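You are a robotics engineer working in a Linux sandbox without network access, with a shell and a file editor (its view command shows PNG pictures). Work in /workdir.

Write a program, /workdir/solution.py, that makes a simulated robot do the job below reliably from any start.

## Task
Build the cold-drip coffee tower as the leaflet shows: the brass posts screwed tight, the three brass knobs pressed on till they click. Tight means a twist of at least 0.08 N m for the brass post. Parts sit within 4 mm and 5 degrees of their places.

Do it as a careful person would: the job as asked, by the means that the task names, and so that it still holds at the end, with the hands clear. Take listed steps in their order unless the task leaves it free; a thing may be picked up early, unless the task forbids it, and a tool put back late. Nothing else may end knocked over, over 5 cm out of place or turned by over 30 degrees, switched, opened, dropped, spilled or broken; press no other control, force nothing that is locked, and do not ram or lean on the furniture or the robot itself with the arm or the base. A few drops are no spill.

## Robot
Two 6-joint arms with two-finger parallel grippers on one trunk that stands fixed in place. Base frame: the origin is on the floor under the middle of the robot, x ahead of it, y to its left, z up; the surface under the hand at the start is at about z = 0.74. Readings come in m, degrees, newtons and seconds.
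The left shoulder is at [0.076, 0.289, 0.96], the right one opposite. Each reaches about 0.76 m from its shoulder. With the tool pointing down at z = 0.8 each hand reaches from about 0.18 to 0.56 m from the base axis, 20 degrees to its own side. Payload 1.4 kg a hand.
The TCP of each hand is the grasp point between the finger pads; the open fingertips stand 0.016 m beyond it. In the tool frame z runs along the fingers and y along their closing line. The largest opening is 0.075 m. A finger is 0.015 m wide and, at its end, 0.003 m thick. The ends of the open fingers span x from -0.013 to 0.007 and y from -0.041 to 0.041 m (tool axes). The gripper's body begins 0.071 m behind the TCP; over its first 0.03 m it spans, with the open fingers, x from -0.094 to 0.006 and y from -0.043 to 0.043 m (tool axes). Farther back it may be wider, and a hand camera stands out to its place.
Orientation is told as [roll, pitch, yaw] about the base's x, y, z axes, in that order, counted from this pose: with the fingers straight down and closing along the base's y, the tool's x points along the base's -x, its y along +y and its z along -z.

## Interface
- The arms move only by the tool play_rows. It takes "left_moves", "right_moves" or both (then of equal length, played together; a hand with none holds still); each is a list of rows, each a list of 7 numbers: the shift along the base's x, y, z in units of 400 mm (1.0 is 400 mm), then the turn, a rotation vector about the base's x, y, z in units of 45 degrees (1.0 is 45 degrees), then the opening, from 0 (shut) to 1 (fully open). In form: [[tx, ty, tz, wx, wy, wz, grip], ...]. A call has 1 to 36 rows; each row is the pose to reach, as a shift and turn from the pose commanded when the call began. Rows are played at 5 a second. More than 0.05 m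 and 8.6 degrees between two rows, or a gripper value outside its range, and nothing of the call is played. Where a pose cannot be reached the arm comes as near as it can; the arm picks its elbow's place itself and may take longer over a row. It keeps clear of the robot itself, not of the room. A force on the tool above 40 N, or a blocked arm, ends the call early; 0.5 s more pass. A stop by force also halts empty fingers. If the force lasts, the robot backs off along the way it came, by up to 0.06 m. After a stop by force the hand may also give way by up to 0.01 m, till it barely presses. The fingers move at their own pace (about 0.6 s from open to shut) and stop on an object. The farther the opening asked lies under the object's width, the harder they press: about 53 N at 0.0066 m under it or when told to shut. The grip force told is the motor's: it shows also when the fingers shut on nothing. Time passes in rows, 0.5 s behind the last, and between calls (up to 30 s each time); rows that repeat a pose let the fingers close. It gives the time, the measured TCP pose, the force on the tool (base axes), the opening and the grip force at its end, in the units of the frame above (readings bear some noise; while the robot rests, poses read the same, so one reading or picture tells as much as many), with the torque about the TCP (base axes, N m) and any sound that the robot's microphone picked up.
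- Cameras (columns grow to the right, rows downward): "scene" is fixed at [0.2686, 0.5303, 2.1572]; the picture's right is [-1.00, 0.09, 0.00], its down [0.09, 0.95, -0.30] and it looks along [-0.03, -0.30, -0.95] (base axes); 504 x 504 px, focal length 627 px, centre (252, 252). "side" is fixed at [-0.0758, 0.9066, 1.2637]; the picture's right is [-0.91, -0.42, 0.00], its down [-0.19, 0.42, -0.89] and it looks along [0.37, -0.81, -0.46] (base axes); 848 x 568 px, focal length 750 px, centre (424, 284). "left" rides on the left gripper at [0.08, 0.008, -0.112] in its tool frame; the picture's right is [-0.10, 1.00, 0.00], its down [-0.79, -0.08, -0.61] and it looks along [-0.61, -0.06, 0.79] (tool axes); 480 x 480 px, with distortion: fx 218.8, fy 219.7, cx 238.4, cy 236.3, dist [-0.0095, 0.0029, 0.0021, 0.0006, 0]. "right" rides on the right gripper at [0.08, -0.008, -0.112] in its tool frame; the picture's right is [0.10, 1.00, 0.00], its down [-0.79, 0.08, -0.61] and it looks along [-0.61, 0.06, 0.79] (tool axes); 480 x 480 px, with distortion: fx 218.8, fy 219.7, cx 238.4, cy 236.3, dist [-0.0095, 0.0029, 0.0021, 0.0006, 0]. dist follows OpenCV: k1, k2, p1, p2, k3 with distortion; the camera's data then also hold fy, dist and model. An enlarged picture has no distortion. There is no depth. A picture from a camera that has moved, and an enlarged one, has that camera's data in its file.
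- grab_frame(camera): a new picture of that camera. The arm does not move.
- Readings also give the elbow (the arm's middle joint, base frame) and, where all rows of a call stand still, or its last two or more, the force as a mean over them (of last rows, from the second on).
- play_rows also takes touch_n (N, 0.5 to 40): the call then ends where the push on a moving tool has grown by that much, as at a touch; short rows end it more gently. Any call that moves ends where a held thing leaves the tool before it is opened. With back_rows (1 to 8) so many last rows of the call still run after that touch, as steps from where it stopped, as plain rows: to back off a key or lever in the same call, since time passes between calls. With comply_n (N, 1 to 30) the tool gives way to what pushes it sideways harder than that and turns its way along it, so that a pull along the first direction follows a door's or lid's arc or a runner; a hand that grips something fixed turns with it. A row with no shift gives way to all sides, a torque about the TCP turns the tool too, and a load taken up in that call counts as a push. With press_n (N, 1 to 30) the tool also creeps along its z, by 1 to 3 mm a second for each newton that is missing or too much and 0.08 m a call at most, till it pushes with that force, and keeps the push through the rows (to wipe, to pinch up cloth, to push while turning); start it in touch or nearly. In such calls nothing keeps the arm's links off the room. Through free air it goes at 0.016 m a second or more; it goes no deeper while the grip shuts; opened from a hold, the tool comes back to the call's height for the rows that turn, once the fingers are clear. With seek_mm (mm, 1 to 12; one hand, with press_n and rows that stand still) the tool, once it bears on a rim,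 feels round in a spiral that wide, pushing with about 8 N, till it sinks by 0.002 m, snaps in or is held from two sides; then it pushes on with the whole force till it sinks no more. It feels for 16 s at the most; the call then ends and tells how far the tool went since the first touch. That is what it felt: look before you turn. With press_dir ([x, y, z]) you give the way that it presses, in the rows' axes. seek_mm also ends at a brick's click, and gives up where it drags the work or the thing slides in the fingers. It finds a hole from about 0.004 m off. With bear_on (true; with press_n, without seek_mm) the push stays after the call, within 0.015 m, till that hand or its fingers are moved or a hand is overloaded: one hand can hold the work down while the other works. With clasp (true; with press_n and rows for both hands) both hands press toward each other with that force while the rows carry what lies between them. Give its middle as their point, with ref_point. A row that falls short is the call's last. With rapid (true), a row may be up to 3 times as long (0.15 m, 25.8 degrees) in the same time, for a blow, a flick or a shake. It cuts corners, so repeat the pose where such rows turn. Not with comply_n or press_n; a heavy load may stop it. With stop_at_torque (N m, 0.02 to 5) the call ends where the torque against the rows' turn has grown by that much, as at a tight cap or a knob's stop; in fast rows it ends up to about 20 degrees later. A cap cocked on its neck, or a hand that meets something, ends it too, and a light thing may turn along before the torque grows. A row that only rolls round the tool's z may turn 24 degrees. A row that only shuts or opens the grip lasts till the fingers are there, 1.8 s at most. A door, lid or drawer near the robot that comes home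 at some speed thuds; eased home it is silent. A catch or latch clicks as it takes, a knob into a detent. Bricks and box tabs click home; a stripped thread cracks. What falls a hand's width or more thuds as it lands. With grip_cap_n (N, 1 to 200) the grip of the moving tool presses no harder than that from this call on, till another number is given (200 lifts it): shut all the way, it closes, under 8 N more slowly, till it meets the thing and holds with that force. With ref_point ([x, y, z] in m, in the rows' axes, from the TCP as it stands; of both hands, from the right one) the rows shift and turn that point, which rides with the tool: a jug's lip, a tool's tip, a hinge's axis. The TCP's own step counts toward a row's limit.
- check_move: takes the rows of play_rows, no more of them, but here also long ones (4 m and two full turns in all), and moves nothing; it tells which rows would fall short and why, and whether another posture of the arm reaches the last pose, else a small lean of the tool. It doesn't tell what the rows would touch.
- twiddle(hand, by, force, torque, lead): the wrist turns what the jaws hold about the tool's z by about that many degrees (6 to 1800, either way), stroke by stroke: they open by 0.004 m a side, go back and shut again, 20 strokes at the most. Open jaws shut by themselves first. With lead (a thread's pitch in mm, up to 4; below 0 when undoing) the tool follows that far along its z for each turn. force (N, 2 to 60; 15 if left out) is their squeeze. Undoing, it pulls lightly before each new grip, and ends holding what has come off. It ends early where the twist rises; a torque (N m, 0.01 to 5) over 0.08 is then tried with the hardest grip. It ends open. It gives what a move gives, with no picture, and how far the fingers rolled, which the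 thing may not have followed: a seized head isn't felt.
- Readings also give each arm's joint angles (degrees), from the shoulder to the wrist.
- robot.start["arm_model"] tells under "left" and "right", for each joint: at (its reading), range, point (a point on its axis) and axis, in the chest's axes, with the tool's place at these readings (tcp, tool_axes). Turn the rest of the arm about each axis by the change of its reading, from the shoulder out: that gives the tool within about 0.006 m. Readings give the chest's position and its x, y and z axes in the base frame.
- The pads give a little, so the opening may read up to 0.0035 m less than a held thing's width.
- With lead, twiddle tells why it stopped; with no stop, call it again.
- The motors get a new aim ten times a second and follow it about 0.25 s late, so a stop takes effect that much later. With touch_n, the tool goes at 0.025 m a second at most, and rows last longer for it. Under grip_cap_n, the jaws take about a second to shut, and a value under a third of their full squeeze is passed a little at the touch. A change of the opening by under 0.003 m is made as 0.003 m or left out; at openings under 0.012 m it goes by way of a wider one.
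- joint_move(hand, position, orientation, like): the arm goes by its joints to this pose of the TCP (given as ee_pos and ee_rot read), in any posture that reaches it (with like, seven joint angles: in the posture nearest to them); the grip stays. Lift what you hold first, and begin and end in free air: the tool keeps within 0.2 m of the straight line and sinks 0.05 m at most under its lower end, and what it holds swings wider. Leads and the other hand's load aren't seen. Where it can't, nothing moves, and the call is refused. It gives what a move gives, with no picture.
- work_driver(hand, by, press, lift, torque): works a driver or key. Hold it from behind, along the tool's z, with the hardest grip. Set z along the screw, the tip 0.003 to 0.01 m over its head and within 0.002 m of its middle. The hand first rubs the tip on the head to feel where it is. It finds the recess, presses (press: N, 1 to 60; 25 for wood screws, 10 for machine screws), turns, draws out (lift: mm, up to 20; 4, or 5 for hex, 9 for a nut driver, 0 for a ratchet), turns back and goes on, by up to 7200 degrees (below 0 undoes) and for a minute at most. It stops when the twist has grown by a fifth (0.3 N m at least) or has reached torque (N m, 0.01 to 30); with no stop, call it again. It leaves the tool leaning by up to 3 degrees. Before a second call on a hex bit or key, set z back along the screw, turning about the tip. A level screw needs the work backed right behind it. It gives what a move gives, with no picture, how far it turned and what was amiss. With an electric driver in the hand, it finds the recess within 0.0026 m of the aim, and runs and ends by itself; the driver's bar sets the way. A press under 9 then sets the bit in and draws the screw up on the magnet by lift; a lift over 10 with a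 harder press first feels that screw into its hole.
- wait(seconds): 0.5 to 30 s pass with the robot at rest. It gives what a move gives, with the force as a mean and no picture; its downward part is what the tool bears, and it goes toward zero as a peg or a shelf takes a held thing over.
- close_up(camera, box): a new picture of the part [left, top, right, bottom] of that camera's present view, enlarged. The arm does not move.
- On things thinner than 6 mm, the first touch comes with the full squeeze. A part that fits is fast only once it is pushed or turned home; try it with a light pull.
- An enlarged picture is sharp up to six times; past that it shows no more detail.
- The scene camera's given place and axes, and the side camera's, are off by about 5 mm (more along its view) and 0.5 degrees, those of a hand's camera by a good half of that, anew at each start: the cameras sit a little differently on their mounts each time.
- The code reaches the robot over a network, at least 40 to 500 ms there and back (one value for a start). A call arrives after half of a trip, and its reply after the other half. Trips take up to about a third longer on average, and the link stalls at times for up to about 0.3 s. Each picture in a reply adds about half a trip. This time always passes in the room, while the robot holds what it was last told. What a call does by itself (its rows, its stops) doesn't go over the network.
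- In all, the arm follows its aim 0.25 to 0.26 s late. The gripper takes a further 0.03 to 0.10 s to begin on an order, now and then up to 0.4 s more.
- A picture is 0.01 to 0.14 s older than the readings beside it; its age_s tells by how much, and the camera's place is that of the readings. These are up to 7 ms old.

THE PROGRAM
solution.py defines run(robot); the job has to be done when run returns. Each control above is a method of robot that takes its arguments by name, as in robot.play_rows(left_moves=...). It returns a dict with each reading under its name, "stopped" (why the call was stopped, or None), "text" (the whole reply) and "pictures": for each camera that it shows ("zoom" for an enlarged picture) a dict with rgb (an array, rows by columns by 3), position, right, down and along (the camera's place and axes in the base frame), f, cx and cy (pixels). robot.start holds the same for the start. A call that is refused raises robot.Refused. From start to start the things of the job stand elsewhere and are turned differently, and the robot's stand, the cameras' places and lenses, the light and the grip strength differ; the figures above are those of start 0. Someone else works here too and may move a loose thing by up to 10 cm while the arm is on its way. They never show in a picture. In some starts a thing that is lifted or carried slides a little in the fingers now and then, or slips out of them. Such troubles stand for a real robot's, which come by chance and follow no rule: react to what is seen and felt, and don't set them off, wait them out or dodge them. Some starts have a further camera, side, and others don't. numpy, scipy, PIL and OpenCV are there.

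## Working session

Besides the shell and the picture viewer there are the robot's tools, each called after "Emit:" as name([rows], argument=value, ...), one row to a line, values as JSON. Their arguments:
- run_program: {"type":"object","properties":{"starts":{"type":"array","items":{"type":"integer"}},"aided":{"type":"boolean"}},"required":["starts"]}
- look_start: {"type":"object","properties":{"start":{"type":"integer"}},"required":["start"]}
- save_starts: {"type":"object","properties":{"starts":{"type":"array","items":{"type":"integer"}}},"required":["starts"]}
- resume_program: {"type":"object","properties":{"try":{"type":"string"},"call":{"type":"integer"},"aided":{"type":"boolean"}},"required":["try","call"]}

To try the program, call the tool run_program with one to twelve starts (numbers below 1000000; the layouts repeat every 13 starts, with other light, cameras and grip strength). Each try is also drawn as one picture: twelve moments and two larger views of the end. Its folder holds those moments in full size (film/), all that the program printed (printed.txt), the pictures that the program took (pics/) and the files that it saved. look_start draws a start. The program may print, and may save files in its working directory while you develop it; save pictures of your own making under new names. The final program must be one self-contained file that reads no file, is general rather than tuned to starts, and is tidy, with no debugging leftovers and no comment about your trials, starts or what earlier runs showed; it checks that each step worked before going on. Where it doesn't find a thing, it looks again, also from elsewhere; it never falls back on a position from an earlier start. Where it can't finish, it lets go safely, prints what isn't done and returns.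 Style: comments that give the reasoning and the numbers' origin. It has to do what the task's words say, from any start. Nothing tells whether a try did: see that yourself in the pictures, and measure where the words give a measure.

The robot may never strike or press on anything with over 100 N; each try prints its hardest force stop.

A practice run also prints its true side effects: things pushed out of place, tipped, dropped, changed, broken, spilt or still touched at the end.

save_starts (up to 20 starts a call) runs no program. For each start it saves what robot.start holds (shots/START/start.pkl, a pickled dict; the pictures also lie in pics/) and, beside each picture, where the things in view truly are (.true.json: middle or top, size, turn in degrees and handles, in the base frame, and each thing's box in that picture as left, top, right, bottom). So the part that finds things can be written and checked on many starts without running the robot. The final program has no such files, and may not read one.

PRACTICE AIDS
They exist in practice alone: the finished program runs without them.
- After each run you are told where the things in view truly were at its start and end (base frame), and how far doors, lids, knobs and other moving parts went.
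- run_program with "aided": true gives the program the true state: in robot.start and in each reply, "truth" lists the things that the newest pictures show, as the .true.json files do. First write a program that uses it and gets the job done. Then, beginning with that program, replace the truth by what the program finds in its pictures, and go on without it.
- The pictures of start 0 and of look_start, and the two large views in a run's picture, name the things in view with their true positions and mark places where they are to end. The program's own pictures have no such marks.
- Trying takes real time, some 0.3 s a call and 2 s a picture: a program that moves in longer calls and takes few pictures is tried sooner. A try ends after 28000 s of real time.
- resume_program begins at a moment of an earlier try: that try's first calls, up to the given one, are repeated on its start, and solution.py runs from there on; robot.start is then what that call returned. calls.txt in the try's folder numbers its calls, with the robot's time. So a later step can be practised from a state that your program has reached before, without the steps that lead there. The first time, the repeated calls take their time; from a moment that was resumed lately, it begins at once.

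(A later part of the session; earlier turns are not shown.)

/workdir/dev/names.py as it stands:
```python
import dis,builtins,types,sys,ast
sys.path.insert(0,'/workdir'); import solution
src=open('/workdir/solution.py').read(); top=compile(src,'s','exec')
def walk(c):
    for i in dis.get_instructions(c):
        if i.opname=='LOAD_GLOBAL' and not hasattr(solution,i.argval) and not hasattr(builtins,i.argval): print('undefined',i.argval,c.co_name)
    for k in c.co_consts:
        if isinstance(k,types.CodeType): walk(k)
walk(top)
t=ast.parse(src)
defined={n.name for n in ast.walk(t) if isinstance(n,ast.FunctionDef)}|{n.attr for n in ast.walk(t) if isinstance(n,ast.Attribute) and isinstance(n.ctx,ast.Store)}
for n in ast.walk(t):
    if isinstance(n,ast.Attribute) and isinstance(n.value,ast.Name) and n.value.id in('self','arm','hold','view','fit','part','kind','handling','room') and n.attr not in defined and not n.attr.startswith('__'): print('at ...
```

```bash
cd /workdir; cat src/d_arm.py
```

```text
# ---------------------------------------------------------------------- arms

JOINTS = [0, 1, 3, 4, 5, 6]  # the readings list a seventh joint that this arm lacks
NEUTRAL = DEG * np.array([0, 0, 90, 90, 90, 0])  # upper arm upright, tool straight down
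FULL = 0.075  # widest opening
# Measured on the arm: how far each joint trails its command by friction, idle and per
# N m of load; its stiffness (N m per rad), how much it bends per N m, and its play.
LAG = DEG * np.array([0.3, 0.26, 0.52, 0.38, 0.38, 0.36])
LAG_GROWTH = DEG * np.array([0, 0.06, 0, 0.21, 0.39, 0])
STIFFNESS = np.array([80.0, 80, 80, 10, 10, 10])
BENDING = DEG * np.array([0, 0.08, 0.08, 0.35, 0.35, 0])
BLOCKED = 11 * DEG  # the robot gives up on a joint that trails by a degree more
PLAY = DEG * np.array([0.13, 0, 0, 0, 0.07, 0])
# Spread of the errors that must be calibrated each time: shift of the whole arm,
# the joints' zeros, the camera's mount, and the bending of arm and wrist.
SPREAD = np.r_[[0.02] * 3, DEG * np.array([0.5, 1, 1, 3, 3, 3]), [3 * MM] * 3, [0.35 * DEG] * 3, 0.3, 0.5]


def linkage(home, axes, points, turns):
    """Tool pose, joint axes and points on them after the joints have turned."""
    T, moved = np.eye(4), []
    for axis, point, turn in zip(axes, points, np.moveaxis(turns, -1, 0)):
        T = T @ pose(point, rot(np.multiply.outer(turn, axis))) @ pose(-point)
        moved.append((T[..., :3, :3] @ axis, apply(T, point)))
    return T @ home, *(np.stack(column, -2) for column in zip(*moved))


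class Arm:
    """One arm.  Poses are true ones: the readings corrected by a model of
    their errors, which the hand's camera calibrates."""

    def __init__(self, robot, side):
        self.robot, self.side = robot, side
        start = robot.start
        model = start["arm_model"][side]
        chest = pose(start["chest position"], np.array(start["chest axes"]).T)
        self.q = DEG * np.array(model["at"])[JOINTS]
        self.limits = DEG * np.array(model["range"])[JOINTS].T
        tool = chest @ pose(model["tcp"], np.array(model["tool_axes"]).T)
        home, axes, self.points = linkage(tool, np.array(model["axis"])[JOINTS] @ chest[:3, :3].T,
                                          apply(chest, model["point"])[JOINTS], NEUTRAL - self.q)
        # In the neutral posture the arm lies in one plane, square to the base.
        self.shoulder = self.points[0] * (1, 1, 0)
        self.points[:, 1] = home[1, 3] = self.shoulder[1]
        self.home, self.axes = pose(home[:3, 3], DOWN), axes.round()
        self.lens = View(start["pictures"][side])
        self.told_mount = inv(self.chain(self.q)[0]) @ self.lens.told
        self.errors, self.play = np.zeros(len(SPREAD)), np.zeros(6)
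        self.command = self.q  # joint angles last asked for
        self.hitch = None  # why the last rows were not played through
        self.rested = True
        self.opening = FULL
        self.load = 0.0  # weight in the hand
        self.snaps = 0  # how many were heard while this arm worked
        self.barred = []  # postures that did not work out
        self.take(start)

    # Kinematics

    def chain(self, q):
        return linkage(self.home, self.axes, self.points, q - NEUTRAL)

    def jacobian(self, q, point=(0, 0, 0)):
        T, axes, points = self.chain(q)
        return np.concatenate([cross(axes, apply(T, point)[..., None, :] - points), axes], -1).swapaxes(-1, -2)

    def strength(self, q):
        """The hardest push (N) straight down that keeps all joints short of BLOCKED."""
        return BLOCKED / abs(self.jacobian(q)[..., 2, :] / STIFFNESS).max(-1)

    def weight_torques(self, q):
        """Torque of the links' weight on each joint; masses of a typical 5 kg arm."""
        T, axes, points = self.chain(q)
        p = np.moveaxis(points, -2, 0)
        centres = np.stack([p[0], (p[1] + p[2]) / 2, (p[2] + p[3]) / 2, (p[3] + p[4]) / 2, p[5],
                            apply(T, (-0.044, 0, -0.085))], -2)
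        borne = 9.81 * np.triu(np.tile([0, 1.3, 1.0, 0.45, 0.4, 0.7], (6, 1)))
        return (axes * cross(borne @ centres - borne.sum(1)[:, None] * points, -UP)).sum(-1)

    def bias(self, q, errors):
        """True less read joint angles."""
        return errors[3:9] + BENDING * self.weight_torques(q) * (1 + np.repeat(errors[15:], 3))

    def tool(self, q=None):
        """True tool pose, now or at the readings q."""
        q = self.q + self.play if q is None else q
        return pose(self.errors[:3]) @ self.chain(q + self.bias(q, self.errors))[0]

    @property
    def mount(self):
        return self.told_mount @ nudge(self.errors[9:15])

    def solve(self, T):
        """The readings at which the tool truly is at T, and how far they are from
        the joints' limits (below 0 if T is out of reach)."""
        wrist = np.r_[self.points[5, :2], self.points[4, 2]]  # where the last two axes meet
        at = apply(T @ inv(self.home), wrist) - self.errors[:3] - self.shoulder
        swing = np.arctan2(at[..., 1], at[..., 0])
        R = rot(np.multiply.outer(-swing, UP)) @ T[..., :3, :3] @ DOWN
        pitch = np.arctan2(R[..., 0, 2], R[..., 2, 2])
        # In the arm's plane, as complex numbers: outward + i upward.
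        corners = (np.vstack([self.points[1:4], wrist]) - self.shoulder) @ (1, 0, 1j)
        upper, fore, drop = np.diff(corners)
        span = norm(at[..., :2], axis=-1) + 1j * at[..., 2] - corners[0] - drop * np.exp(-1j * pitch)
        cos = (abs(span) ** 2 - abs(upper) ** 2 - abs(fore) ** 2) / abs(2 * upper * fore)
        bend = np.arccos(np.clip(cos, -1, 1))
        elbow = np.angle(fore / upper) + np.maximum(bend, 12 * DEG)
        lift = np.angle((upper + fore * np.exp(-1j * elbow)) / span)
        turns = np.stack([swing, lift, elbow, pitch - lift - elbow, -np.arcsin(np.clip(R[..., 1, 2], -1, 1)),
                          np.arctan2(R[..., 1, 0], R[..., 1, 1])], -1)
        true = NEUTRAL + turns * self.axes.sum(1)
        q = true - self.bias(true - self.errors[3:9], self.errors)
        # A nearly straight elbow (under 12 degrees) counts as a limit, too.
        return q, np.minimum(np.minimum(q - self.limits[0], self.limits[1] - q).min(-1), bend - 12 * DEG)

    def bearing(self, position):
        """Direction from the shoulder."""
        return np.arctan2(position[..., 1] - self.shoulder[1], position[..., 0] - self.shoulder[0])

    # Motion

    def take(self, reply):
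        """Keep a reply's readings."""
        def reading(name):
            return np.array(reply[f"{self.side}_{name}"], float)
        # Angles come in tenths of a degree; the position sharpens them.
        q = DEG * reading("joint angles")[JOINTS]
        J = self.jacobian(q)[:3]
        q = q + J.T @ np.linalg.solve(J @ J.T + 0.01 * np.eye(3), reading("ee_pos") - self.chain(q)[0][:3, 3])
        self.q, self.play = q, np.clip(self.play - (q - self.q), -PLAY, PLAY)
        self.width, self.moment = float(reading("width")), reading("moment")
        self.snaps += any(sound in str(reply.get("heard")) for sound in ("snap", "click"))

    def jump(self, q):
        """Go to q by the robot's own joint move, which also makes the command known."""
        T = self.chain(q)[0]
        angles = Rotation.from_matrix(T[:3, :3] @ DOWN).as_euler("xyz", degrees=True)
        try:
            reply = self.robot.joint_move(hand=self.side, position=T[:3, 3].tolist(), orientation=angles.tolist(),
                                          like=np.insert(q / DEG, 2, 0).tolist())
            self.take(reply)
            self.command = self.q if reply["stopped"] else q
        except self.robot.Refused:
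            self.command = self.q  # right but for the friction
        self.rested = False

    def relax(self):
        """Command the arm to stay where it is.  Rows count from the robot's own command,
        which it alters near its body or at full stretch, at times without a word."""
        self.jump(self.q + self.effort(self.q))

    def astray(self):
        """Whether the hand, in free air, is farther from its command than friction explains."""
        shift, turn = norm(offset(*self.chain(np.array([self.q, self.command]))[0]).reshape(2, 3), axis=1)
        return shift > 0.02 or turn > 3.2 * DEG

    def rows(self, path):
        """The arguments of play_rows or check_move for a path of joint angles."""
        origin, grip = self.chain(self.command)[0], np.clip(self.opening / FULL, 0, 1)
        rows = [[*(T[:3, 3] - origin[:3, 3]) / 0.4, *rotvec(T[:3, :3] @ origin[:3, :3].T) / (45 * DEG), grip]
                for T in self.chain(path)[0]]
        return {self.side + "_moves": np.array(rows).tolist()}

    def vet(self, goal):
        """Make sure that the robot, which shuns its own body, lets the hand go straight to `goal`."""
        q = self.solve(goal)[0]
        # Commands lead the joints by a few millimetres, which may be toward the body.
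        path = np.linspace(self.command, self.solve(pose(MM * np.array([-3, 0, -3])) @ goal)[0], 4)[1:]
        if "meet the robot" in self.robot.check_move(**self.rows(path))["text"]:
            self.barred.append(q)
            raise Trouble(f"the {self.side} hand would come too near the robot")

    def send(self, commands, opening=None, **options):
        """Play joint commands, one a row; tells whether all were played."""
        self.opening = self.opening if opening is None else opening
        limit = (2.7 if options.get("rapid") else 0.9) * np.array([0.05, 8.6 * DEG])
        path, last = [], self.command
        for q in np.clip(commands, self.limits[0] + 0.2 * DEG, self.limits[1] - 0.2 * DEG):
            poses = self.chain(np.linspace(last, q, 9))[0]
            step = np.max([norm(offset(A, B).reshape(2, 3), axis=1) for A, B in zip(poses, poses[1:])], axis=0)
            path += list(np.linspace(last, q, 2 + int(max(8 * step / limit)))[1:])
            last = q
        for chunk in np.array_split(path, 1 + (len(path) - 1) // 36):
            reply = self.robot.play_rows(**self.rows(chunk), **options)
            self.take(reply)
            self.command, self.rested = chunk[-1], False
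            self.hitch = reply["stopped"] or ("out of reach" if "out of reach" in reply["text"] else None)
            if self.hitch:
                self.relax()  # the command is no longer the one sent
                if "left the tool" in self.hitch:
                    raise Lost(f"the {self.side} hand has lost what it held")
                return False
        return True

    def lag(self, q):
        return LAG + LAG_GROWTH * abs(self.weight_torques(q) - self.jacobian(q)[2] * self.load)

    def effort(self, q, push=0.0):
        """What a command needs beyond q to bear the load and push down with `push` N."""
        return self.jacobian(q)[2] * (self.load - push) / STIFFNESS

    def trace(self, path, opening=None, push=0.0, **options):
        """Follow joint angles, leading each joint by its friction lag."""
        lead, last, commands = np.zeros(6), self.q, []
        for q in path:
            moved = abs(q - last) > 0.1 * DEG
            lead, last = np.where(moved, np.sign(q - last) * self.lag(q), lead), np.where(moved, q, last)
            commands.append(q + lead + self.effort(q, push))
        return self.send(commands, opening, **options)

    def move(self, goal, speed=0.1, **options):
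        """Go straight to a true pose, or as near as the joints allow."""
        here = self.tool()
        d = offset(here, goal)
        count = 1 + int(max(norm(d[:3]) / (0.2 * speed), norm(d[3:]) / (7 * DEG)))
        path = self.solve(here @ nudge(np.outer(np.arange(1, count + 1) / count, d)))[0]
        return self.trace(path - self.play, **options)

    def nod(self, point, dz):
        """Move `point` (tool axes) up or down by the shoulder alone: one joint cannot stray from its arc."""
        turn = dz / self.jacobian(self.q, point)[2, 1]
        self.trace(self.q + np.outer((0.3, 0.55, 0.8, 1), turn * np.eye(6)[1]))

    def settle(self, goal, point=(0, 0, 0), tolerance=0.6 * MM, lever=0.02, height=0.4, tries=12):
        """Bring `point` (tool axes) to where it is with the tool at `goal`.  A joint
        that moves stops about 0.15 degrees off at random, so each go moves as few
        as pay.  A turn counts by `lever` (m), an error in z by the share `height`."""
        weights = np.array([1, 1, height, 0.02, 0.02, lever])
        extra = np.zeros(6)
        for k in range(tries + 1):
            here = self.tool()
            error = weights * np.r_[apply(goal, point) - apply(here, point), rotvec(goal[:3, :3] @ here[:3, :3].T)]
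            if k == tries or norm(error) < tolerance * (1 + k / 12):
                return norm(error)
            if k == 4 and norm(error) > 2.5 * MM:
                self.relax()
            J, choices = weights[:, None] * self.jacobian(self.q, point), []
            for joints in (list(c) for count in (1, 2, 3, 4, 6) for c in combinations(range(6), count)):
                step, A = np.zeros(6), J[:, joints]
                step[joints] = np.linalg.solve(A.T @ A + 1e-5 * np.eye(len(joints)), A.T @ error)
                choices.append((norm(error - J @ step) ** 2 + (0.1 * DEG * norm(A)) ** 2, step))
            step = min(choices, key=lambda choice: choice[0])[1]
            way, before, lag = np.sign(step), self.q, self.lag(self.q)
            extra = np.where(extra * way > 0, extra, 0)
            self.send([self.q + step + way * (lag + PLAY) + abs(way) * self.play + extra + self.effort(self.q)])
            extra = np.where(abs(self.q - before) < 0.08 * DEG, extra + 0.3 * way * lag, 0)

    def grip(self, opening, **options):
        """Work the fingers with the joints relaxed where they are."""
        self.trace([self.q], opening, **options)

    # Sight

    def look(self, points):
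        """A picture, enlarged round the true world points."""
        if not self.rested:
            # A picture is older than its readings, and the soft arm swings on for a moment.
            self.take(self.robot.wait(seconds=0.6))
            self.rested = True
        box = frame(self.lens, apply(inv(self.tool() @ self.mount), points))
        view = View(self.robot.close_up(camera=self.side, box=box)["pictures"]["zoom"])
        # The arm may have crept on since its last reading; the picture tells by how much.
        T, now = self.chain(self.q)[0], view.told @ inv(self.told_mount)
        weights = np.repeat([1, 0.2], 3)
        J = weights[:, None] * self.jacobian(self.q)
        crept = weights * np.r_[now[:3, 3] - T[:3, 3], rotvec(now[:3, :3] @ T[:3, :3].T)]
        step = np.linalg.solve(J.T @ J + 1e-4 * np.eye(6), J.T @ crept)
        self.q, self.play = self.q + step, np.clip(self.play - step, -PLAY, PLAY)
        view.pose = self.tool() @ self.mount
        view.cover = [(finger_shape(self.width), inv(self.mount))]
        return view

    def calibrate(self, sightings, fingers):
        """Fit the error model to sightings (joint angles, fit, true pose of the
        thing) and to a fit of the fingers."""
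        def whitening(fit, floor):
            return inv(np.linalg.cholesky(inv(fit.information + np.eye(6)) + np.diag(np.repeat(floor, 3) ** 2)))
        q, fits, things = zip(*sightings)
        q, things = np.array(q), np.array(things)
        # The model leaves about 0.5 mm and 0.12 degrees unexplained.
        scales = [whitening(fingers, (0.3 * MM, 0.3 * DEG))] + [whitening(fit, (0.5 * MM, 0.12 * DEG)) for fit in fits]

        def residuals(errors):
            mount = self.told_mount @ nudge(errors[9:15])
            seen = inv(pose(errors[:3]) @ self.chain(q + self.bias(q, errors))[0] @ mount) @ things
            rows = np.concatenate([scale @ offset(fit.T, T)
                                   for scale, fit, T in zip(scales, [fingers, *fits], [inv(mount), *seen])])
            return np.r_[rows / (1 + rows ** 2 / 9) ** 0.25, errors / SPREAD]
        self.errors = least_squares(residuals, self.errors, x_scale=SPREAD, max_nfev=30).x
```

```bash
cd /workdir; ls runs/042_start178; cat runs/042_start178/printed.txt | head -30; sed -n 985,1175p runs/042_start178/calls.txt | cut -c1-220
```

```text
calls.txt
film
film.png
pics
printed.txt
solution.py
Setback: the dark shelf is not where it was.
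Setback: the knob is not seen in the tower.
Setback: the knob is not where it was.
Setback: the knob does not get fast.
Setback: the knob does not get fast.
Setback: the knob does not get fast.
Setback: the knob does not get fast.
Setback: the knob does not get fast.
Setback: the knob does not get fast.
Setback: the knob does not get fast.
Setback: the knob does not get fast.
Setback: the knob does not get fast.
Setback: the knob does not get fast.
Stopped: the knob does not get fast.
Not done: 3 x knob, 1 x tank, 1 x lid.
985 1605.8 s close_up
986 1606.7 s check_move
987 1607.8 s play_rows
988 1609.2 s wait
989 1609.5 s close_up
990 1610.0 s close_up
991 1611.7 s play_rows
992 1612.7 s play_rows
993 1614.3 s play_rows
994 1615.7 s play_rows
995 1616.9 s play_rows
996 1618.1 s play_rows
997 1619.3 s play_rows
998 1620.5 s play_rows
999 1621.7 s play_rows
1000 1623.3 s play_rows
1001 1624.8 s play_rows
1002 1626.2 s play_rows
1003 1627.5 s wait
1004 1627.8 s close_up
1005 1628.2 s close_up
1006 1630.2 s joint_move
1007 1634.3 s play_rows
1008 1635.7 s wait
1009 1635.9 s close_up
1010 1636.4 s close_up
1011 1643.7 s play_rows
1012 1648.3 s play_rows
1013 1653.9 s play_rows
1014 1658.8 s play_rows
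1015 1660.2 s wait
1016 1660.5 s close_up
1017 1661.8 s joint_move
1018 1664.0 s play_rows
1019 1669.3 s play_rows
1020 1674.1 s play_rows
1021 1674.3 s close_up
1022 1674.8 s close_up
1023 1675.2 s close_up
1024 1675.6 s close_up
1025 1676.0 s close_up
1026 1676.4 s close_up
1027 1676.9 s close_up
1028 1677.3 s close_up
1029 1683.6 s play_rows
1030 1685.0 s wait
1031 1685.3 s close_up
1032 1685.7 s close_up
1033 1686.1 s close_up
1034 1686.6 s close_up
1035 1687.0 s close_up
1036 1687.4 s close_up
1037 1687.8 s close_up
1038 1688.3 s close_up
1039 1688.7 s close_up
1040 1689.1 s close_up
1041 1689.6 s close_up
1042 1690.0 s close_up
1043 1693.1 s play_rows
1044 1694.5 s wait
1045 1694.8 s close_up
1046 1695.2 s close_up
1047 1695.6 s close_up
1048 1696.0 s close_up
1049 1696.5 s close_up
1050 1696.9 s close_up
1051 1697.3 s close_up
1052 1697.8 s close_up
1053 1698.2 s close_up
1054 1698.6 s close_up
1055 1699.0 s close_up
1056 1703.0 s play_rows
1057 1704.4 s wait
1058 1704.7 s close_up
1059 1705.1 s close_up
1060 1705.5 s close_up
1061 1712.8 s play_rows
1062 1719.0 s play_rows
1063 1720.4 s wait
1064 1720.7 s close_up
1065 1721.1 s close_up
1066 1721.5 s close_up
1067 1722.0 s close_up
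1068 1722.4 s close_up
1069 1722.8 s close_up
1070 1723.2 s close_up
1071 1723.7 s close_up
1072 1724.1 s close_up
1073 1724.5 s close_up
1074 1725.0 s close_up
1075 1725.4 s close_up
1076 1728.5 s play_rows
1077 1729.9 s wait
1078 1730.2 s close_up
1079 1730.6 s close_up
1080 1731.0 s close_up
1081 1731.5 s close_up
1082 1731.9 s close_up
1083 1732.3 s close_up
1084 1732.7 s close_up
1085 1733.2 s close_up
1086 1733.6 s close_up
1087 1734.0 s close_up
1088 1734.5 s close_up
1089 1738.4 s play_rows
1090 1739.8 s wait
1091 1740.1 s close_up
1092 1740.5 s close_up
1093 1740.9 s close_up
1094 1741.3 s close_up
1095 1748.7 s play_rows
1096 1783.5 s play_rows
1097 1788.1 s play_rows
1098 1789.5 s wait
1099 1789.7 s close_up
1100 1791.8 s check_move
1101 1792.7 s play_rows
1102 1794.1 s play_rows
1103 1795.1 s play_rows
1104 1796.2 s play_rows
1105 1797.2 s play_rows
1106 1798.2 s play_rows
1107 1799.8 s play_rows
1108 1801.2 s wait
1109 1801.5 s close_up
1110 1808.4 s play_rows
1111 1809.8 s wait
1112 1810.1 s close_up
1113 1810.9 s close_up
1114 1811.8 s check_move
1115 1813.0 s play_rows
1116 1814.4 s wait
1117 1814.7 s close_up
1118 1815.5 s close_up
1119 1817.2 s play_rows
1120 1818.4 s play_rows
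1121 1820.0 s play_rows
1122 1821.4 s play_rows
1123 1822.6 s play_rows
1124 1823.8 s play_rows
1125 1825.0 s play_rows
1126 1826.2 s play_rows
1127 1827.3 s play_rows
1128 1829.0 s play_rows
1129 1830.0 s joint_move
1130 1831.0 s play_rows
1131 1832.5 s play_rows
1132 1833.9 s play_rows
1133 1835.3 s wait
1134 1835.6 s close_up
1135 1836.0 s close_up
1136 1843.2 s play_rows
1137 1844.6 s wait
1138 1844.8 s close_up
1139 1845.8 s check_move
1140 1846.8 s play_rows
1141 1848.0 s play_rows
1142 1848.9 s play_rows
1143 1850.4 s play_rows
1144 1851.8 s play_rows
1145 1853.0 s play_rows
1146 1854.2 s play_rows
1147 1855.4 s play_rows
1148 1856.6 s play_rows
1149 1857.8 s play_rows
1150 1859.0 s play_rows
1151 1860.2 s play_rows
1152 1861.8 s play_rows
1153 1862.8 s joint_move
1154 1863.8 s play_rows
1155 1864.8 s play_rows
1156 1866.2 s play_rows
1157 1867.6 s wait
1158 1867.9 s close_up
1159 1868.3 s close_up
1160 1870.0 s joint_move
1161 1872.3 s play_rows
1162 1877.3 s play_rows
1163 1878.7 s wait
1164 1879.0 s close_up
1165 1879.4 s close_up
1166 1886.5 s play_rows
1167 1887.9 s wait
1168 1888.2 s close_up
1169 1889.1 s check_move
1170 1890.1 s play_rows
1171 1891.3 s play_rows
1172 1892.3 s play_rows
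1173 1893.6 s play_rows
1174 1894.6 s play_rows
1175 1895.6 s play_rows
```

```bash
cd /workdir; ls runs | tr '\n' ' ' | cut -c1-3000; echo; grep -h "push " runs/039_start152/log.txt | cut -c1-250 | head -40
```

```text
002_start10 003_start4 004_start3 004_start4 004_start8 005_start15 005_start4 005_start6 007_start15 007_start6 008_start1 008_start11 009_start1 010_start15 010_start4 010_start6 011_start4 012_start26 012_start27 012_start28 012_start29 012_start30 012_start31 012_start32 013_start33 013_start34 013_start35 013_start36 013_start37 013_start38 014_start4 014_start6 015_start1 015_start10 015_start3 015_start8 016_start10 016_start4 016_start6 016_start8 017_start39 017_start40 017_start41 017_start42 017_start44 017_start46 017_start47 017_start48 017_start50 017_start51 018_start47 019_start4 019_start47 019_start48 020_start4 021_start4 022_start4 023_start41 024_start52 024_start53 024_start54 024_start55 024_start56 024_start58 024_start59 024_start60 024_start61 024_start62 024_start63 024_start64 025_start52 025_start53 025_start54 025_start55 025_start56 025_start58 025_start59 025_start64 026_start65 026_start66 026_start67 026_start68 026_start69 026_start70 026_start71 026_start72 026_start73 026_start74 026_start75 026_start76 027_start67 028_start67 029_start100 029_start101 029_start113 029_start114 029_start78 029_start80 029_start81 029_start86 029_start87 029_start88 029_start91 029_start93 030_start115 030_start116 030_start117 030_start118 030_start119 030_start120 030_start121 030_start122 030_start123 030_start124 030_start125 030_start126 031_start127 031_start128 031_start129 031_start130 031_start131 031_start132 031_start133 031_start134 031_start135 031_start136 031_start137 031_start139 032_start132 032_start133 032_start138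 032_start140 032_start141 032_start142 032_start143 032_start144 032_start145 032_start146 032_start147 032_start148 033_start146 034_start52 034_start53 034_start54 034_start55 034_start56 034_start58 034_start59 034_start61 034_start62 034_start64 035_start52 035_start53 035_start54 035_start55 035_start56 035_start58 035_start59 035_start60 035_start62 035_start63 036_start53 037_start52 038_start60 039_start149 039_start150 039_start151 039_start152 039_start153 039_start154 039_start155 039_start156 039_start157 039_start158 039_start159 039_start160 040_start161 040_start162 040_start163 040_start164 040_start165 040_start166 040_start167 040_start168 040_start169 040_start170 040_start171 040_start172 041_start150 041_start151 041_start153 041_start154 041_start157 041_start159 042_start173 042_start174 042_start175 042_start176 042_start177 042_start178 042_start179 042_start180 042_start181 042_start182 042_start183 042_start184 

[963 1594]   push 8 lag 4.5 [-0.86 -0.19 -2.79] F [0.7 0.8 7.4] M [-0.03 -0.03  0.  ] w 16.5 g 59
[964 1595]   push 10 lag 6.0 [-1.13 -0.31 -3.12] F [ 5.   2.9 10.1] M [ 0.01 -0.03  0.01] w 16.5 g 59
[965 1596]   push 12 lag 7.1 [-2.77 -0.79 -4.4 ] F [-5.8 -2.6  6.7] M [ 0.07 -0.14 -0.01] w 16.5 g 59
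[966 1598]   push 14 lag 8.4 [-2.98 -0.8  -4.74] F [ 4.5  1.5 13.3] M [0.04 0.02 0.06] w 16.5 g 59
[967 1599]   push 16 lag 10.1 [-3.05 -0.48 -6.78] F [-4.8 -2.3 11.8] M [ 0.08 -0.14  0.  ] w 16.5 g 59
[1001 1650]   push 8 lag 4.8 [-0.74  0.13 -2.04] F [2.7 2.5 8.1] M [ 0.03 -0.01 -0.01] w 16.2 g 59
[1002 1651]   push 10 lag 5.9 [-0.96 -0.23 -2.13] F [1.4 2.7 7.8] M [ 0.07 -0.04  0.  ] w 16.2 g 59
[1003 1652]   push 12 lag 7.0 [-1.46 -0.23 -3.12] F [ 0.6  0.9 10.8] M [ 0.04 -0.03  0.02] w 16.2 g 59
[1004 1653]   push 14 lag 7.4 [-1.87 -0.54 -3.39] F [ 1.7  1.4 12.5] M [ 0.03 -0.01  0.05] w 16.2 g 59
[1005 1655]   push 16 lag 8.3 [-3.15 -1.04 -4.32] F [-0.1 -0.3 12.7] M [ 0.08 -0.08  0.04] w 16.2 g 59
[1006 1656]   push 18 lag 9.6 [-3.42 -1.24 -4.81] F [ 1.5  1.7 15.2] M [ 0.09 -0.03  0.02] w 16.2 g 59
[1007 1657]   push 20 lag 10.7 [-3.79 -1.21 -5.49] F [ 0.1 -0.5 15.7] M [ 0.1  -0.07  0.03] w 16.2 g 59
[1008 1658]   push 22 lag 12.3 [-4.65 -1.85 -7.37] F [-0.9 -0.1 19.3] M [ 0.13 -0.07  0.04] w 16.2 g 59
[1028 1697]   push 8 lag 3.2 [-0.49 -0.64 -2.09] F [ 3.4 -3.7  8.9] M [-0.04  0.    0.  ] w 16.7 g 59
[1029 1698]   push 10 lag 3.9 [-2.01 -0.29 -2.63] F [-3.   4.1  4.2] M [-0.03 -0.12  0.01] w 16.7 g 59
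[1030 1699]   push 12 lag 3.5 [-2.   -0.73 -2.64] F [-0.7  1.4  7.3] M [ 0.   -0.1  -0.01] w 16.7 g 59
[1031 1700]   push 14 lag 4.6 [-1.91 -0.81 -3.46] F [ 3.7 -3.2 13.2] M [ 0.04 -0.01  0.01] w 16.7 g 59
[1032 1702]   push 16 lag 5.6 [-3.04 -0.58 -3.91] F [ 2.  -1.1 12.9] M [ 0.04 -0.06 -0.02] w 16.7 g 59
[1033 1703]   push 18 lag 5.7 [-3.19 -0.4  -4.9 ] F [-4.4  3.  11.4] M [ 0.01 -0.16  0.  ] w 16.7 g 59
[1034 1704]   push 20 lag 6.2 [-3.41 -1.06 -5.1 ] F [ 0.2  0.4 15.2] M [ 0.03 -0.09  0.  ] w 16.7 g 59
[1035 1705]   push 22 lag 7.4 [-4.44 -0.41 -7.49] F [ 2.6 -1.3 19.1] M [ 0.01 -0.09  0.03] w 16.7 g 59
[1036 1707]   push 24 lag 8.6 [-4.47 -0.38 -7.57] F [-0.2  0.2 19.1] M [ 0.02 -0.13  0.02] w 16.7 g 59
[1037 1708]   push 26 lag 8.5 [-4.54 -0.44 -7.98] F [-2.6  3.4 19.8] M [-0.01 -0.19 -0.02] w 16.5 g 59
[1038 1709]   push 28 lag 9.5 [-4.66 -0.68 -9.88] F [ 0.5 -1.6 21.9] M [ 0.02 -0.21  0.05] w 16.5 g 60
[1075 1764]   push 8 lag 7.0 [-1.28  0.25 -2.62] F [-1.2  0.8  6.5] M [ 0.   -0.03 -0.04] w 16.7 g 59
[1076 1765]   push 10 lag 8.3 [-1.48  0.16 -2.83] F [ 2.5 -1.8  8.6] M [ 0.   -0.02  0.03] w 16.7 g 59
[1077 1766]   push 12 lag 9.5 [-2.95  1.12 -4.29] F [-1.2  1.7  7.2] M [-0.11 -0.09 -0.02] w 16.7 g 59
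[1078 1768]   push 14 lag 11.3 [-3.2   1.56 -5.25] F [ 1.8 -2.  11.6] M [-0.06 -0.03 -0.04] w 16.7 g 59
[1096 1803]   push 8 lag 2.7 [-0.68  0.83 -2.12] F [ 3.5  1.6 11. ] M [0.   0.11 0.02] w 17.0 g 59
[1097 1804]   push 10 lag 3.5 [-1.69  0.29 -2.05] F [-3.2 -1.6  4.8] M [ 0.02 -0.09  0.01] w 17.0 g 59
[1098 1805]   push 12 lag 3.1 [-1.72  0.36 -2.11] F [-0.8 -0.5  8. ] M [ 0.01 -0.02  0.02] w 17.0 g 59
[1099 1806]   push 14 lag 3.7 [-1.96  0.58 -2.49] F [ 0.7  1.4 10.6] M [0.   0.03 0.03] w 17.0 g 60
[1100 1808]   push 16 lag 4.3 [-2.46  0.64 -3.15] F [ 0.4  0.  12. ] M [ 0.01 -0.02  0.01] w 17.0 g 59
[1101 1809]   push 18 lag 4.8 [-3.08  0.55 -3.73] F [-1.7 -0.8 11.8] M [ 0.03 -0.06 -0.03] w 17.0 g 59
[1102 1810]   push 20 lag 5.3 [-3.47  0.68 -4.2 ] F [-2.3  0.1 14.4] M [ 0.04 -0.05  0.  ] w 17.0 g 59
[1103 1811]   push 22 lag 5.9 [-3.42  1.06 -5.58] F [-1.2 -0.7 16.8] M [ 0.05 -0.07  0.01] w 17.0 g 59
```

```bash
cd /workdir; cat dev/hook.py; cat dev/main.py; cat mk.sh; cat dev/resume.txt; ls dev
```

```text
# ---- development hooks (not part of the final program)
import pickle, time, os, functools, traceback, sys
np.set_printoptions(precision=2,suppress=True,linewidth=220,legacy='1.25')
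U6=np.array([1e3]*3+[1/DEG]*3)
SHAPES={k:v.shape for k,v in KIT.items()}
_N=[0]; _R=[None]
def LOG(*a):
    r=_R[0]
    if r is None: return
    with open('log.txt','a') as f: print(f'[{r.n} {r.t:.0f}]',*a,file=f)
def STATUS(arm,tag=''):
    r=arm.reply; LOG(tag,'F',np.array(r.get(arm.side+'_mean force',r[arm.side+'_wrist_force'])),'M',arm.moment,'w %.1f g %.0f'%(arm.width*1e3,r[arm.side+'_grip_force']))
def overlay(view,items,k=1):
    im=cv2.resize(view.rgb[:,:,::-1],None,fx=k,fy=k,interpolation=cv2.INTER_CUBIC) if k!=1 else view.rgb[:,:,::-1].copy()
    for (shape,T,cover),col in zip(items,[(0,255,0),(255,0,255),(255,255,0),(0,0,255)]*9):
        P,W,u,n=view.edges(shape,T,cover)
        for p in u: cv2.circle(im,tuple(np.rint(((p+.5)*k-.5)*4).astype(int).tolist()),2,col,-1,cv2.LINE_AA,2)
    return im
def SNAP(view,items,name):
    if _R[0] is None: return
    os.makedirs('dbg',exist_ok=True); n=_R[0].n
    im=overlay(view,items); cv2.putText(im,f'{n} {name}',(3,14),0,.45,(0,0,255),1)
    f=f'dbg/{n:04d}'
    while os.path.exists(f+'.jpg'): f+='b'
    cv2.imwrite(f+'.jpg',im)
    pickle.dump((view.pose,[(T,) for _,T,_ in items],name),open(f+'.pkl','wb'))
def DUMP(job,name,x): pickle.dump(x,open(name+'.pkl','wb'))
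class Proxy:
    def __init__(s,robot,n=0): s.r=robot; s.n=n; s.start=robot.start; s.Refused=robot.Refused; s.t=robot.start['time']; _R[0]=s
    def __getattr__(s,k):
        f=getattr(s.r,k)
        def g(**kw):
            s.n+=1; r=f(**kw); s.t=r.get('time',s.t)
            if r.get('stopped'): LOG('!! STOPPED',r['stopped'][:90])
            if r.get('heard'): LOG('!! HEARD',r['heard'])
            if 'out of reach' in r.get('text',''): LOG('!! SHORT',r['text'][r['text'].index('out of reach'):][44:150].split(chr(10))[0])
            if k in('play_rows','joint_move'):
                with open('rec.pkl','ab') as o: pickle.dump((s.n,k,kw,{a:b for a,b in r.items() if a not in('pictures','text')}),o)
            return r
        return g
_take=Arm.take
def _take2(self,reply):
    cmd=getattr(self,'_cmd',None); self._cmd=None; self.reply=reply; _take(self,reply)
    if _R[0] is not None and cmd is not None:
        with open('joints.pkl','ab') as o: pickle.dump((_R[0].n,self.side,cmd,self.q.copy(),self.play.copy()),o)
Arm.take=_take2
_send=Arm.send
def _send2(self,commands,*a,**k):
    self._cmd=np.array(commands)[-1]; return _send(self,commands,*a,**k)
Arm.send=_send2
def _enc(x):
    if isinstance(x,Kind): return ('KIND',x.name)
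    if isinstance(x,Part): return ('PART',x.kind.name,x.T,{k:v for k,v in x.__dict__.items() if k not in('kind','T')})
    if isinstance(x,(list,tuple)): return type(x)(map(_enc,x))
    return x
def _dec(x):
    if isinstance(x,tuple) and x and isinstance(x[0],str) and x[0]=='KIND': return KIT[x[1]]
    if isinstance(x,tuple) and x and isinstance(x[0],str) and x[0]=='PART':
        p=Part(KIT[x[1]],x[2]); p.__dict__.update(x[3]); return p
    if isinstance(x,(list,tuple)): return type(x)(map(_dec,x))
    return x
def CHECKPOINT(job,name):
    if _R[0] is None: return
    st={k:_enc(v) for k,v in job.__dict__.items() if k in('base','built','loose','rack','shift','area','surveys')}; st['fallen']=[k.name for k in job.fallen]; st['stands']=job.stands.astype(np.float16)
    arms=[{k:v for k,v in a.__dict__.items() if k not in('robot','reply','lens')} for a in job.arms]
    if not os.path.exists('first.pkl'): pickle.dump(job.robot.start,open('first.pkl','wb'))
    pickle.dump((job.robot.n,st,arms),open(f'ck{name}_{job.robot.n}.pkl','wb')); LOG('==== checkpoint',name)
def RESTORE(robot,path):
    n,st,arms=pickle.load(open(path,'rb')); first=pickle.load(open(os.path.dirname(path)+'/first.pkl','rb'))
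    if robot is None:
        class p: pass
    else: p=Proxy(robot,n)
    p.start=first; job=Job(p)
    job.__dict__.update({k:_dec(v) for k,v in st.items()}); job.stands=job.stands.astype(float).round(3); job.fallen={KIT[k] for k in job.fallen}
    for a,d in zip(job.arms,arms): a.__dict__.update(d)
    return job


def run(robot):
    ck=[l for l in open('/workdir/dev/resume.txt').read().split() if 'start'+os.getcwd().split('start')[1]+'/' in l][0] if robot.start['time']>1 else None
    try:
        job=RESTORE(robot,ck) if ck else Job(Proxy(robot))
        try: (job.build if ck else job.work)()
        except Trouble as e: LOG(traceback.format_exc()); print('FAILED at',len(job.built),repr(e)[:200])
        else: print('DONE',job.robot.t,'setbacks',open('log.txt').read().count('SETBACK'))
        job.leave()
    except Exception as e:
        LOG(traceback.format_exc()); print('CRASH',repr(e)[:200])
#!/bin/bash
cd /workdir; cat src/[a-f]_*.py dev/hook.py ${1:-dev/main.py} > solution.py; python3 -c "import solution"
python3 dev/names.py
/workdir/runs/035_start52/cks3_456.pkl
/workdir/runs/035_start53/cks2_406.pkl
/workdir/runs/035_start55/cks3_448.pkl
/workdir/runs/035_start60/cks2_398.pkl
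an1.py
an10.py
an11.py
an12.py
an13.py
an14.py
an15.py
an16.py
an17.py
an18.py
an19.py
an2.py
an20.py
an21.py
an22.py
an23.py
an24.py
an3.py
an30.py
an31.py
an32.py
an33.py
an34.py
an35.py
an36.py
an37.py
an38.py
an39.py
an4.py
an40.py
an41.py
an42.py
an43.py
an44.py
an45.py
an46.py
an47.py
an48.py
an49.py
an5.py
an50.py
an51.py
an52.py
an53.py
an6.py
an60.py
an61.py
an62.py
an63.py
an64.py
an65.py
an66.py
an67.py
an68.py
an69.py
an7.py
an70.py
an71.py
an72.py
an73.py
an74.py
an75.py
an76.py
an77.py
an78.py
an79.py
an8.py
an80.py
an81.py
an82.py
an83.py
an84.py
an85.py
an86.py
an87.py
an88.py
an89.py
an9.py
an90.py
an91.py
an92.py
an93.py
an94.py
an95.py
an96.py
an97.py
an98.py
ba.pkl
common.py
drops.py
ed.py
exp1.py
exp2.py
exp3.py
exp4.py
exp5.py
exp6.py
exp7.py
exp8.py
final.py
hook.py
jl.py
kin0.py
lg.sh
lib.py
lp.sh
m_41.py
m_chk.py
m_dip.py
m_drop.py
m_fric.py
m_near.py
m_one.py
m_post.py
m_rep.py
m_self.py
m_short.py
main.py
mont.py
names.py
plan_all.py
poses1.pkl
resume.txt
shapefit.py
shots.py
stat.py
vis0.py
```

```bash
cd /workdir; cat > dev/an99.py <<'E'
import glob,re
for f in sorted(glob.glob('runs/0[23][0-9]_start*/log.txt')):
    L=open(f).read().split('\n'); seq=[]; cur=None; home=False
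    for l in L:
        if 'PRESS HOME' in l: home=True
        m=re.search(r'push (\d+) lag ([\d.]+).*F \[([^\]]*)\]',l)
        if 'HEARD' in l and 'snap' in l and cur is not None: cur['snap']=True
        elif 'HEARD' in l and 'snap' in l: seq.append('S')
        if 'STOPPED' in l and cur is not None: cur['stop']=l.split('STOPPED')[1][:14]
        if m:
            if cur is None: cur={'home':home}; home=False
            cur.update(p=int(m[1]),lag=float(m[2]),F=float(m[3].split()[2]))
        elif cur is not None and 'HEARD' not in l and 'STOPPED' not in l and 'SHORT' not in l:
            seq.append(f"{'H' if cur['home'] else ''}{cur['p']}/{cur['F']:.0f}/{cur['lag']:.0f}{'*' if cur.get('snap') else ''}{'!'+cur['stop'] if 'stop' in cur else ''}"); cur=None
    if seq: s=int(f.split('start')[1].split('/')[0]); print(f.split('/')[1],s%13,*seq)
E
python3 dev/an99.py | cut -c1-170
```

```text
024_start52 0 S S S
024_start53 1 S S S
024_start55 3 S S S
024_start56 4 S S S
024_start58 6 S S S
024_start59 7 S S S
024_start60 8 S S S
024_start61 9 S S S
024_start62 10 S S
024_start63 11 S S S
024_start64 12 S S S
026_start65 0 S S
026_start66 1 S S S
026_start68 3 S S S
026_start69 4 S S S
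026_start70 5 S S S
026_start71 6 S S S
026_start72 7 S S S
026_start73 8 S S S
026_start76 11 S S S
029_start100 9 16/12/11* 20/17/12 H22/17/7* 14/10/10! stopped in ro H18/13/6*
029_start101 10 18/14/12* 18/14/11 H22/18/6* 22/17/7*
029_start113 9 16/14/11 H20/16/9*! stopped in ro 18/13/10* 20/16/8*
029_start114 10 24/21/12* 20/16/12 H24/18/6* 22/17/12*
029_start78 0 26/20/6* 18/15/6* 24/19/6*
029_start80 2 14/9/6* 26/19/6* 20/18/11*
029_start81 3 22/18/12* 22/18/5* 18/14/6*
029_start86 8 22/18/11* 18/16/10* 18/15/9*
029_start87 9 16/11/11* 16/13/9* 12/10/10! stopped in ro H18/17/6*
029_start88 10 20/16/10* 18/14/12 H24/20/7* 16/16/10*
029_start91 0 24/20/6* 22/19/7* 16/13/5*
029_start93 2 14/13/8* 20/15/5* 16/13/6*
030_start115 11 18/12/6* 24/18/8* 20/14/11*
030_start116 12 16/13/6* 16/14/4* 20/16/8*
030_start117 0 18/13/4* 18/14/7* 16/13/7*
030_start118 1 18/12/10* 18/14/6* 20/15/11*
030_start119 2 14/15/7* 22/16/8* 14/10/6*
030_start120 3 18/12/9* 20/16/7* 26/20/9*
030_start121 4 22/17/6* 26/19/7* 20/13/8*
030_start122 5 18/15/4* 12/12/4* 22/18/5*
030_start123 6 24/20/6* 20/16/5* 16/14/4*
030_start124 7 24/20/7* 20/17/3* 18/16/6*
030_start125 8 22/18/11 H26/20/9* 20/16/10* 18/13/12*
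030_start126 9 16/12/11 H22/18/10*! stopped in ro 20/17/12* 14/10/11 H22/17/6*
032_start132 2 20/15/10* 16/12/4* 22/18/11 H26/20/6*
032_start133 3 22/18/12 H24/20/8* 22/17/5* 20/16/6*
032_start138 8 24/18/12* 24/18/10* 20/16/10*
032_start141 11 16/12/6* 20/15/4* 22/17/12 H22/20/5*
032_start142 12 24/20/9* 22/17/6* 20/17/6*
032_start143 0 26/20/6* 16/12/6* 18/14/7*
032_start144 1 16/14/8* 14/13/8* 26/21/10*
032_start145 2 20/16/9* 20/16/12 H22/18/5* 18/14/4*
032_start147 4 18/11/5* 24/18/11* 16/10/6*
032_start148 5 16/11/5* 22/20/7* 18/13/5*
039_start149 6 24/20/6* 22/15/5* 22/18/8*
039_start150 7 24/19/6* 24/19/4* 18/15/7*
039_start151 8 16/14/9* 18/14/10* 18/15/12 H24/21/7*
039_start152 9 16/12/10* 22/19/12 H28/22/10* 14/12/11 H22/17/6*
039_start153 10 18/14/8* 18/15/11 H22/18/6* 16/14/9*
039_start154 11 22/18/7* 16/14/3* 18/15/10*
039_start156 0 20/13/4* 24/18/7* 16/14/4*
039_start157 1 20/17/11 H28/20/8* 24/19/9* 24/20/7*
039_start158 2 16/14/8* 22/16/11* 22/15/5*
039_start159 3 22/18/12 H22/19/8* 26/21/6* 18/15/6*
039_start160 4 16/14/5* 18/16/6* 26/20/12*
```

```bash
cd /workdir; for r in 029_start113 030_start126 029_start100; do echo == $r; grep -n -A16 "PRESS HOME" runs/$r/log.txt | cut -c1-200 | head -24; done; grep -B3 -A3 "STOPPED" runs/029_start100/log.txt | cut -c1-200 | head -30
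```

```text
== 029_start113
445:[888 1478] PRESS HOME right 8.08354025992042 54.99999999999999
446-[888 1478] travel right [569.36 -57.68 984.66] gap 30.0 slack 12.41078048669436
447-[891 1488]   tower 0.68 [ 2.09 -2.8  -0.17 -0.12  0.1  -0.56]
448-[897 1495]   gripped F [3.7 3.5 1.8] M [-0.02  0.02  0.01] w 16.6 g 59
449-[898 1496]   push 8 lag 3.4 [-1.06  1.24 -3.32] F [-4.5 -4.3  4.2] M [-0.01 -0.09  0.02] w 16.6 g 60
450-[899 1498]   push 10 lag 5.1 [-0.53  1.51 -3.39] F [2.8 4.1 9.7] M [0.02 0.06 0.  ] w 16.6 g 59
451-[900 1499]   push 12 lag 5.8 [-0.59  1.92 -5.24] F [-4.  -2.5 10.7] M [ 0.03 -0.02  0.08] w 16.6 g 59
452-[901 1500]   push 14 lag 5.9 [-0.77  1.74 -5.35] F [ 1.2  0.8 11.1] M [ 0.03 -0.07  0.04] w 16.6 g 59
453-[902 1501]   push 16 lag 7.3 [-1.38  1.54 -6.54] F [-2.8 -2.9 11.9] M [-0.01 -0.14  0.02] w 16.6 g 59
454-[903 1502]   push 18 lag 8.1 [-3.94  0.06 -6.45] F [-3.7 -3.1 12.8] M [-0.01 -0.14  0.  ] w 16.6 g 60
455-[904 1504]   push 20 lag 8.7 [-3.29  0.79 -7.18] F [ 0.4 -1.  16.2] M [-0.04 -0.09  0.01] w 16.6 g 59
456-[905 1506] !! STOPPED stopped in row 2 (right hand): the arm was blocked; the commanded pose is now the measured
457-[905 1506] !! HEARD snap
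458-[912 1511]   tower 0.68 [-1.18  1.58 -0.06 -0.17  0.04 -0.08] close 0.81 [ 0.13 -0.16 -0.11]
459-[912 1511] INSPECT knob 0.58 [ 0.24  0.78  0.23 -0.31  0.13  0.  ]
460-[912 1511] ==== checkpoint 13
461-[912 1511] PICK knob right cost 0.42 tilt 38 [ 675.71 -224.62  740.  ] lean 0 
== 030_start126
481:[899 1402] PRESS HOME right 7.981124444559885 54.99999999999999
482-[899 1402] travel right [561.91 -44.82 984.66] gap 30.0 slack 14.334536947922139
483-[902 1414]   tower 0.59 [ 1.26 -3.36  0.49 -0.27  0.11 -0.79]
484-[912 1424]   gripped F [5.3 4.2 1.6] M [-0.05  0.02  0.  ] w 16.8 g 59
485-[913 1425]   push 8 lag 4.0 [-0.84  1.77 -3.58] F [-4.7 -5.   5.6] M [ 0.01 -0.04  0.01] w 16.8 g 59
486-[914 1426]   push 10 lag 4.8 [-2.6   0.95 -3.74] F [-2.  -1.7  6. ] M [ 0.   -0.11  0.01] w 16.7 g 59
487-[915 1427]   push 12 lag 4.8 [-2.41  1.48 -4.23] F [ 0.9  1.4 10.2] M [-0.05 -0.06 -0.01] w 16.7 g 59
488-[916 1428]   push 14 lag 5.7 [-2.74  1.76 -4.83] F [ 0.3 -0.1 10.1] M [-0.1  -0.08 -0.02] w 16.7 g 59
489-[917 1429]   push 16 lag 7.0 [-1.59  2.87 -6.06] F [ 3.1  1.6 12.9] M [ 0.02 -0.04  0.  ] w 16.7 g 59
490-[918 1430]   push 18 lag 8.0 [-1.8   3.02 -7.04] F [ 3.8  3.3 15.6] M [ 0.04 -0.04  0.06] w 16.7 g 59
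491-[919 1432]   push 20 lag 8.8 [-2.26  2.97 -7.65] F [-1.9 -4.1 13.7] M [-0.02 -0.15  0.01] w 16.7 g 59
492-[920 1433]   push 22 lag 10.1 [-2.8   2.9  -9.93] F [ 3.6  1.9 18. ] M [-0.02 -0.11 -0.07] w 16.7 g 59
493-[921 1434] !! STOPPED stopped in row 2 (right hand): the arm was blocked; the commanded pose is now the measured
494-[921 1434] !! HEARD snap
495-[928 1440]   tower 0.60 [-1.45  1.59  0.55 -0.26  0.01  0.16]
496-[928 1440]    close 0.75 [ 0.07 -0.05 -0.17]
497-[928 1440] INSPECT knob 0.57 [ 0.06  0.53  0.42 -0.06  0.1  -0.  ]
--
549:[1005 1558] PRESS HOME right 0.553241207203998 22.499999999999996
550-[1005 1558] travel left [ 94.73 496.86 990.  ] gap 30.0 slack 10.020880559079702
551-[1007 1570] travel right [467.84 -87.72 987.8 ] gap 30.0 slack 23.527780230950036
552-[1010 1578]   tower 0.55 [ 1.84 -3.73 -0.47 -0.01  0.12 -0.24]
553-[1015 1583]   gripped F [-0.8 -0.6  0.1] M [ 0.01 -0.04  0.01] w 16.7 g 59
554-[1016 1584]   push 8 lag 2.4 [-0.96  0.16 -1.9 ] F [-0.5  0.8  8.2] M [-0.02  0.03  0.02] w 16.7 g 59
== 029_start100
480:[925 1493] PRESS HOME left 3.6423926128185133 39.99999999999999
481-[925 1493] travel right [  94.73 -497.06  990.  ] gap 30.0 slack 10.543722049464332
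482-[927 1504] travel left [502.23  11.61 986.78] gap 30.0 slack 8.566487415221143
483-[931 1516]   tower 0.63 [ 0.93  1.07  0.05 -0.1   0.12  0.18]
484-[936 1522]   gripped F [-4.   1.8  0.3] M [ 0.01 -0.05 -0.01] w 16.7 g 59
485-[937 1523]   push 8 lag 2.7 [-0.56  1.1  -2.7 ] F [-6.9  2.5  3.9] M [-0.08  0.   -0.01] w 16.7 g 58
486-[938 1524]   push 10 lag 2.9 [-1.33  1.43 -2.51] F [-6.4  1.8  4.6] M [-0.03 -0.01 -0.02] w 16.7 g 59
487-[939 1525]   push 12 lag 4.0 [-0.55  1.32 -3.22] F [-0.7  0.8 10.1] M [-0.04  0.03  0.02] w 16.7 g 59
488-[940 1526]   push 14 lag 4.2 [-1.13  1.68 -3.57] F [ 0.1 -1.1 10.7] M [-0.06  0.04  0.02] w 16.7 g 59
489-[941 1527]   push 16 lag 5.0 [-1.86  2.05 -4.26] F [-1.2  1.  12.4] M [-0.04 -0.04  0.03] w 16.7 g 59
490-[942 1528]   push 18 lag 5.6 [-1.93  2.27 -4.67] F [ 3.  -1.7 16.7] M [-0.02 -0.04  0.03] w 16.7 g 59
491-[943 1530]   push 20 lag 6.4 [-2.3   2.44 -5.55] F [-5.5  1.5 14.6] M [-0.12 -0.05  0.02] w 16.7 g 60
492-[944 1531] !! HEARD snap
493-[944 1531]   push 22 lag 7.0 [-1.54  2.53 -6.83] F [-1.7 -0.5 17.1] M [-0.12  0.02  0.01] w 16.7 g 59
494-[950 1536]   tower 0.63 [-0.38 -0.17  0.09 -0.22  0.15  0.01] close 0.65 [ 0.1  -0.31 -0.34]
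495-[950 1536] INSPECT knob 0.59 [ 0.04 -0.05  0.13  0.03 -0.01 -0.  ]
496-[950 1536] ==== checkpoint 14
--
518:[991 1591] PRESS HOME right 0.5574640198418574 22.499999999999996
519-[991 1591] travel left [ 94.73 496.86 990.  ] gap 30.0 slack 10.506725078262354
520-[993 1603] travel right [480.07 -97.07 987.8 ] gap 30.0 slack 23.39433794435739
521-[996 1612]   tower 0.57 [ 1.05 -3.02 -0.71  0.07  0.07 -0.56]
522-[1002 1618]   gripped F [3.2 1.3 3.1] M [-0.02  0.05 -0.02] w 16.7 g 59
523-[1003 1620]   push 8 lag 2.4 [-1.29 -0.5  -1.78] F [-0.2  0.6  6.9] M [-0.01 -0.02  0.03] w 16.7 g 59
[981 1581]   push 10 lag 7.5 [-1.23  0.67 -3.04] F [ 2.2 -3.2  8.5] M [-0.04 -0.04 -0.02] w 16.7 g 59
[982 1582]   push 12 lag 9.1 [-1.9   1.02 -3.72] F [ 3.4 -2.4 10.4] M [ 0.   -0.04 -0.01] w 16.7 g 59
[983 1584]   push 14 lag 10.5 [-2.86  1.93 -5.06] F [-1.9  0.1  9.8] M [-0.09 -0.09  0.01] w 16.7 g 60
[984 1585] !! STOPPED stopped in row 2 (left hand): the arm was blocked; the commanded pose is now the measured 
[991 1591]   tower 0.63 [-0.67 -0.4   0.76 -0.01 -0.09 -0.08] close 0.70 [ 0.11  0.01 -0.05]
[991 1591] INSPECT knob 0.63 [ 0.14  0.28  1.22 -0.13  0.01  0.  ]
[991 1591] PRESS HOME right 0.5574640198418574 22.499999999999996
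```

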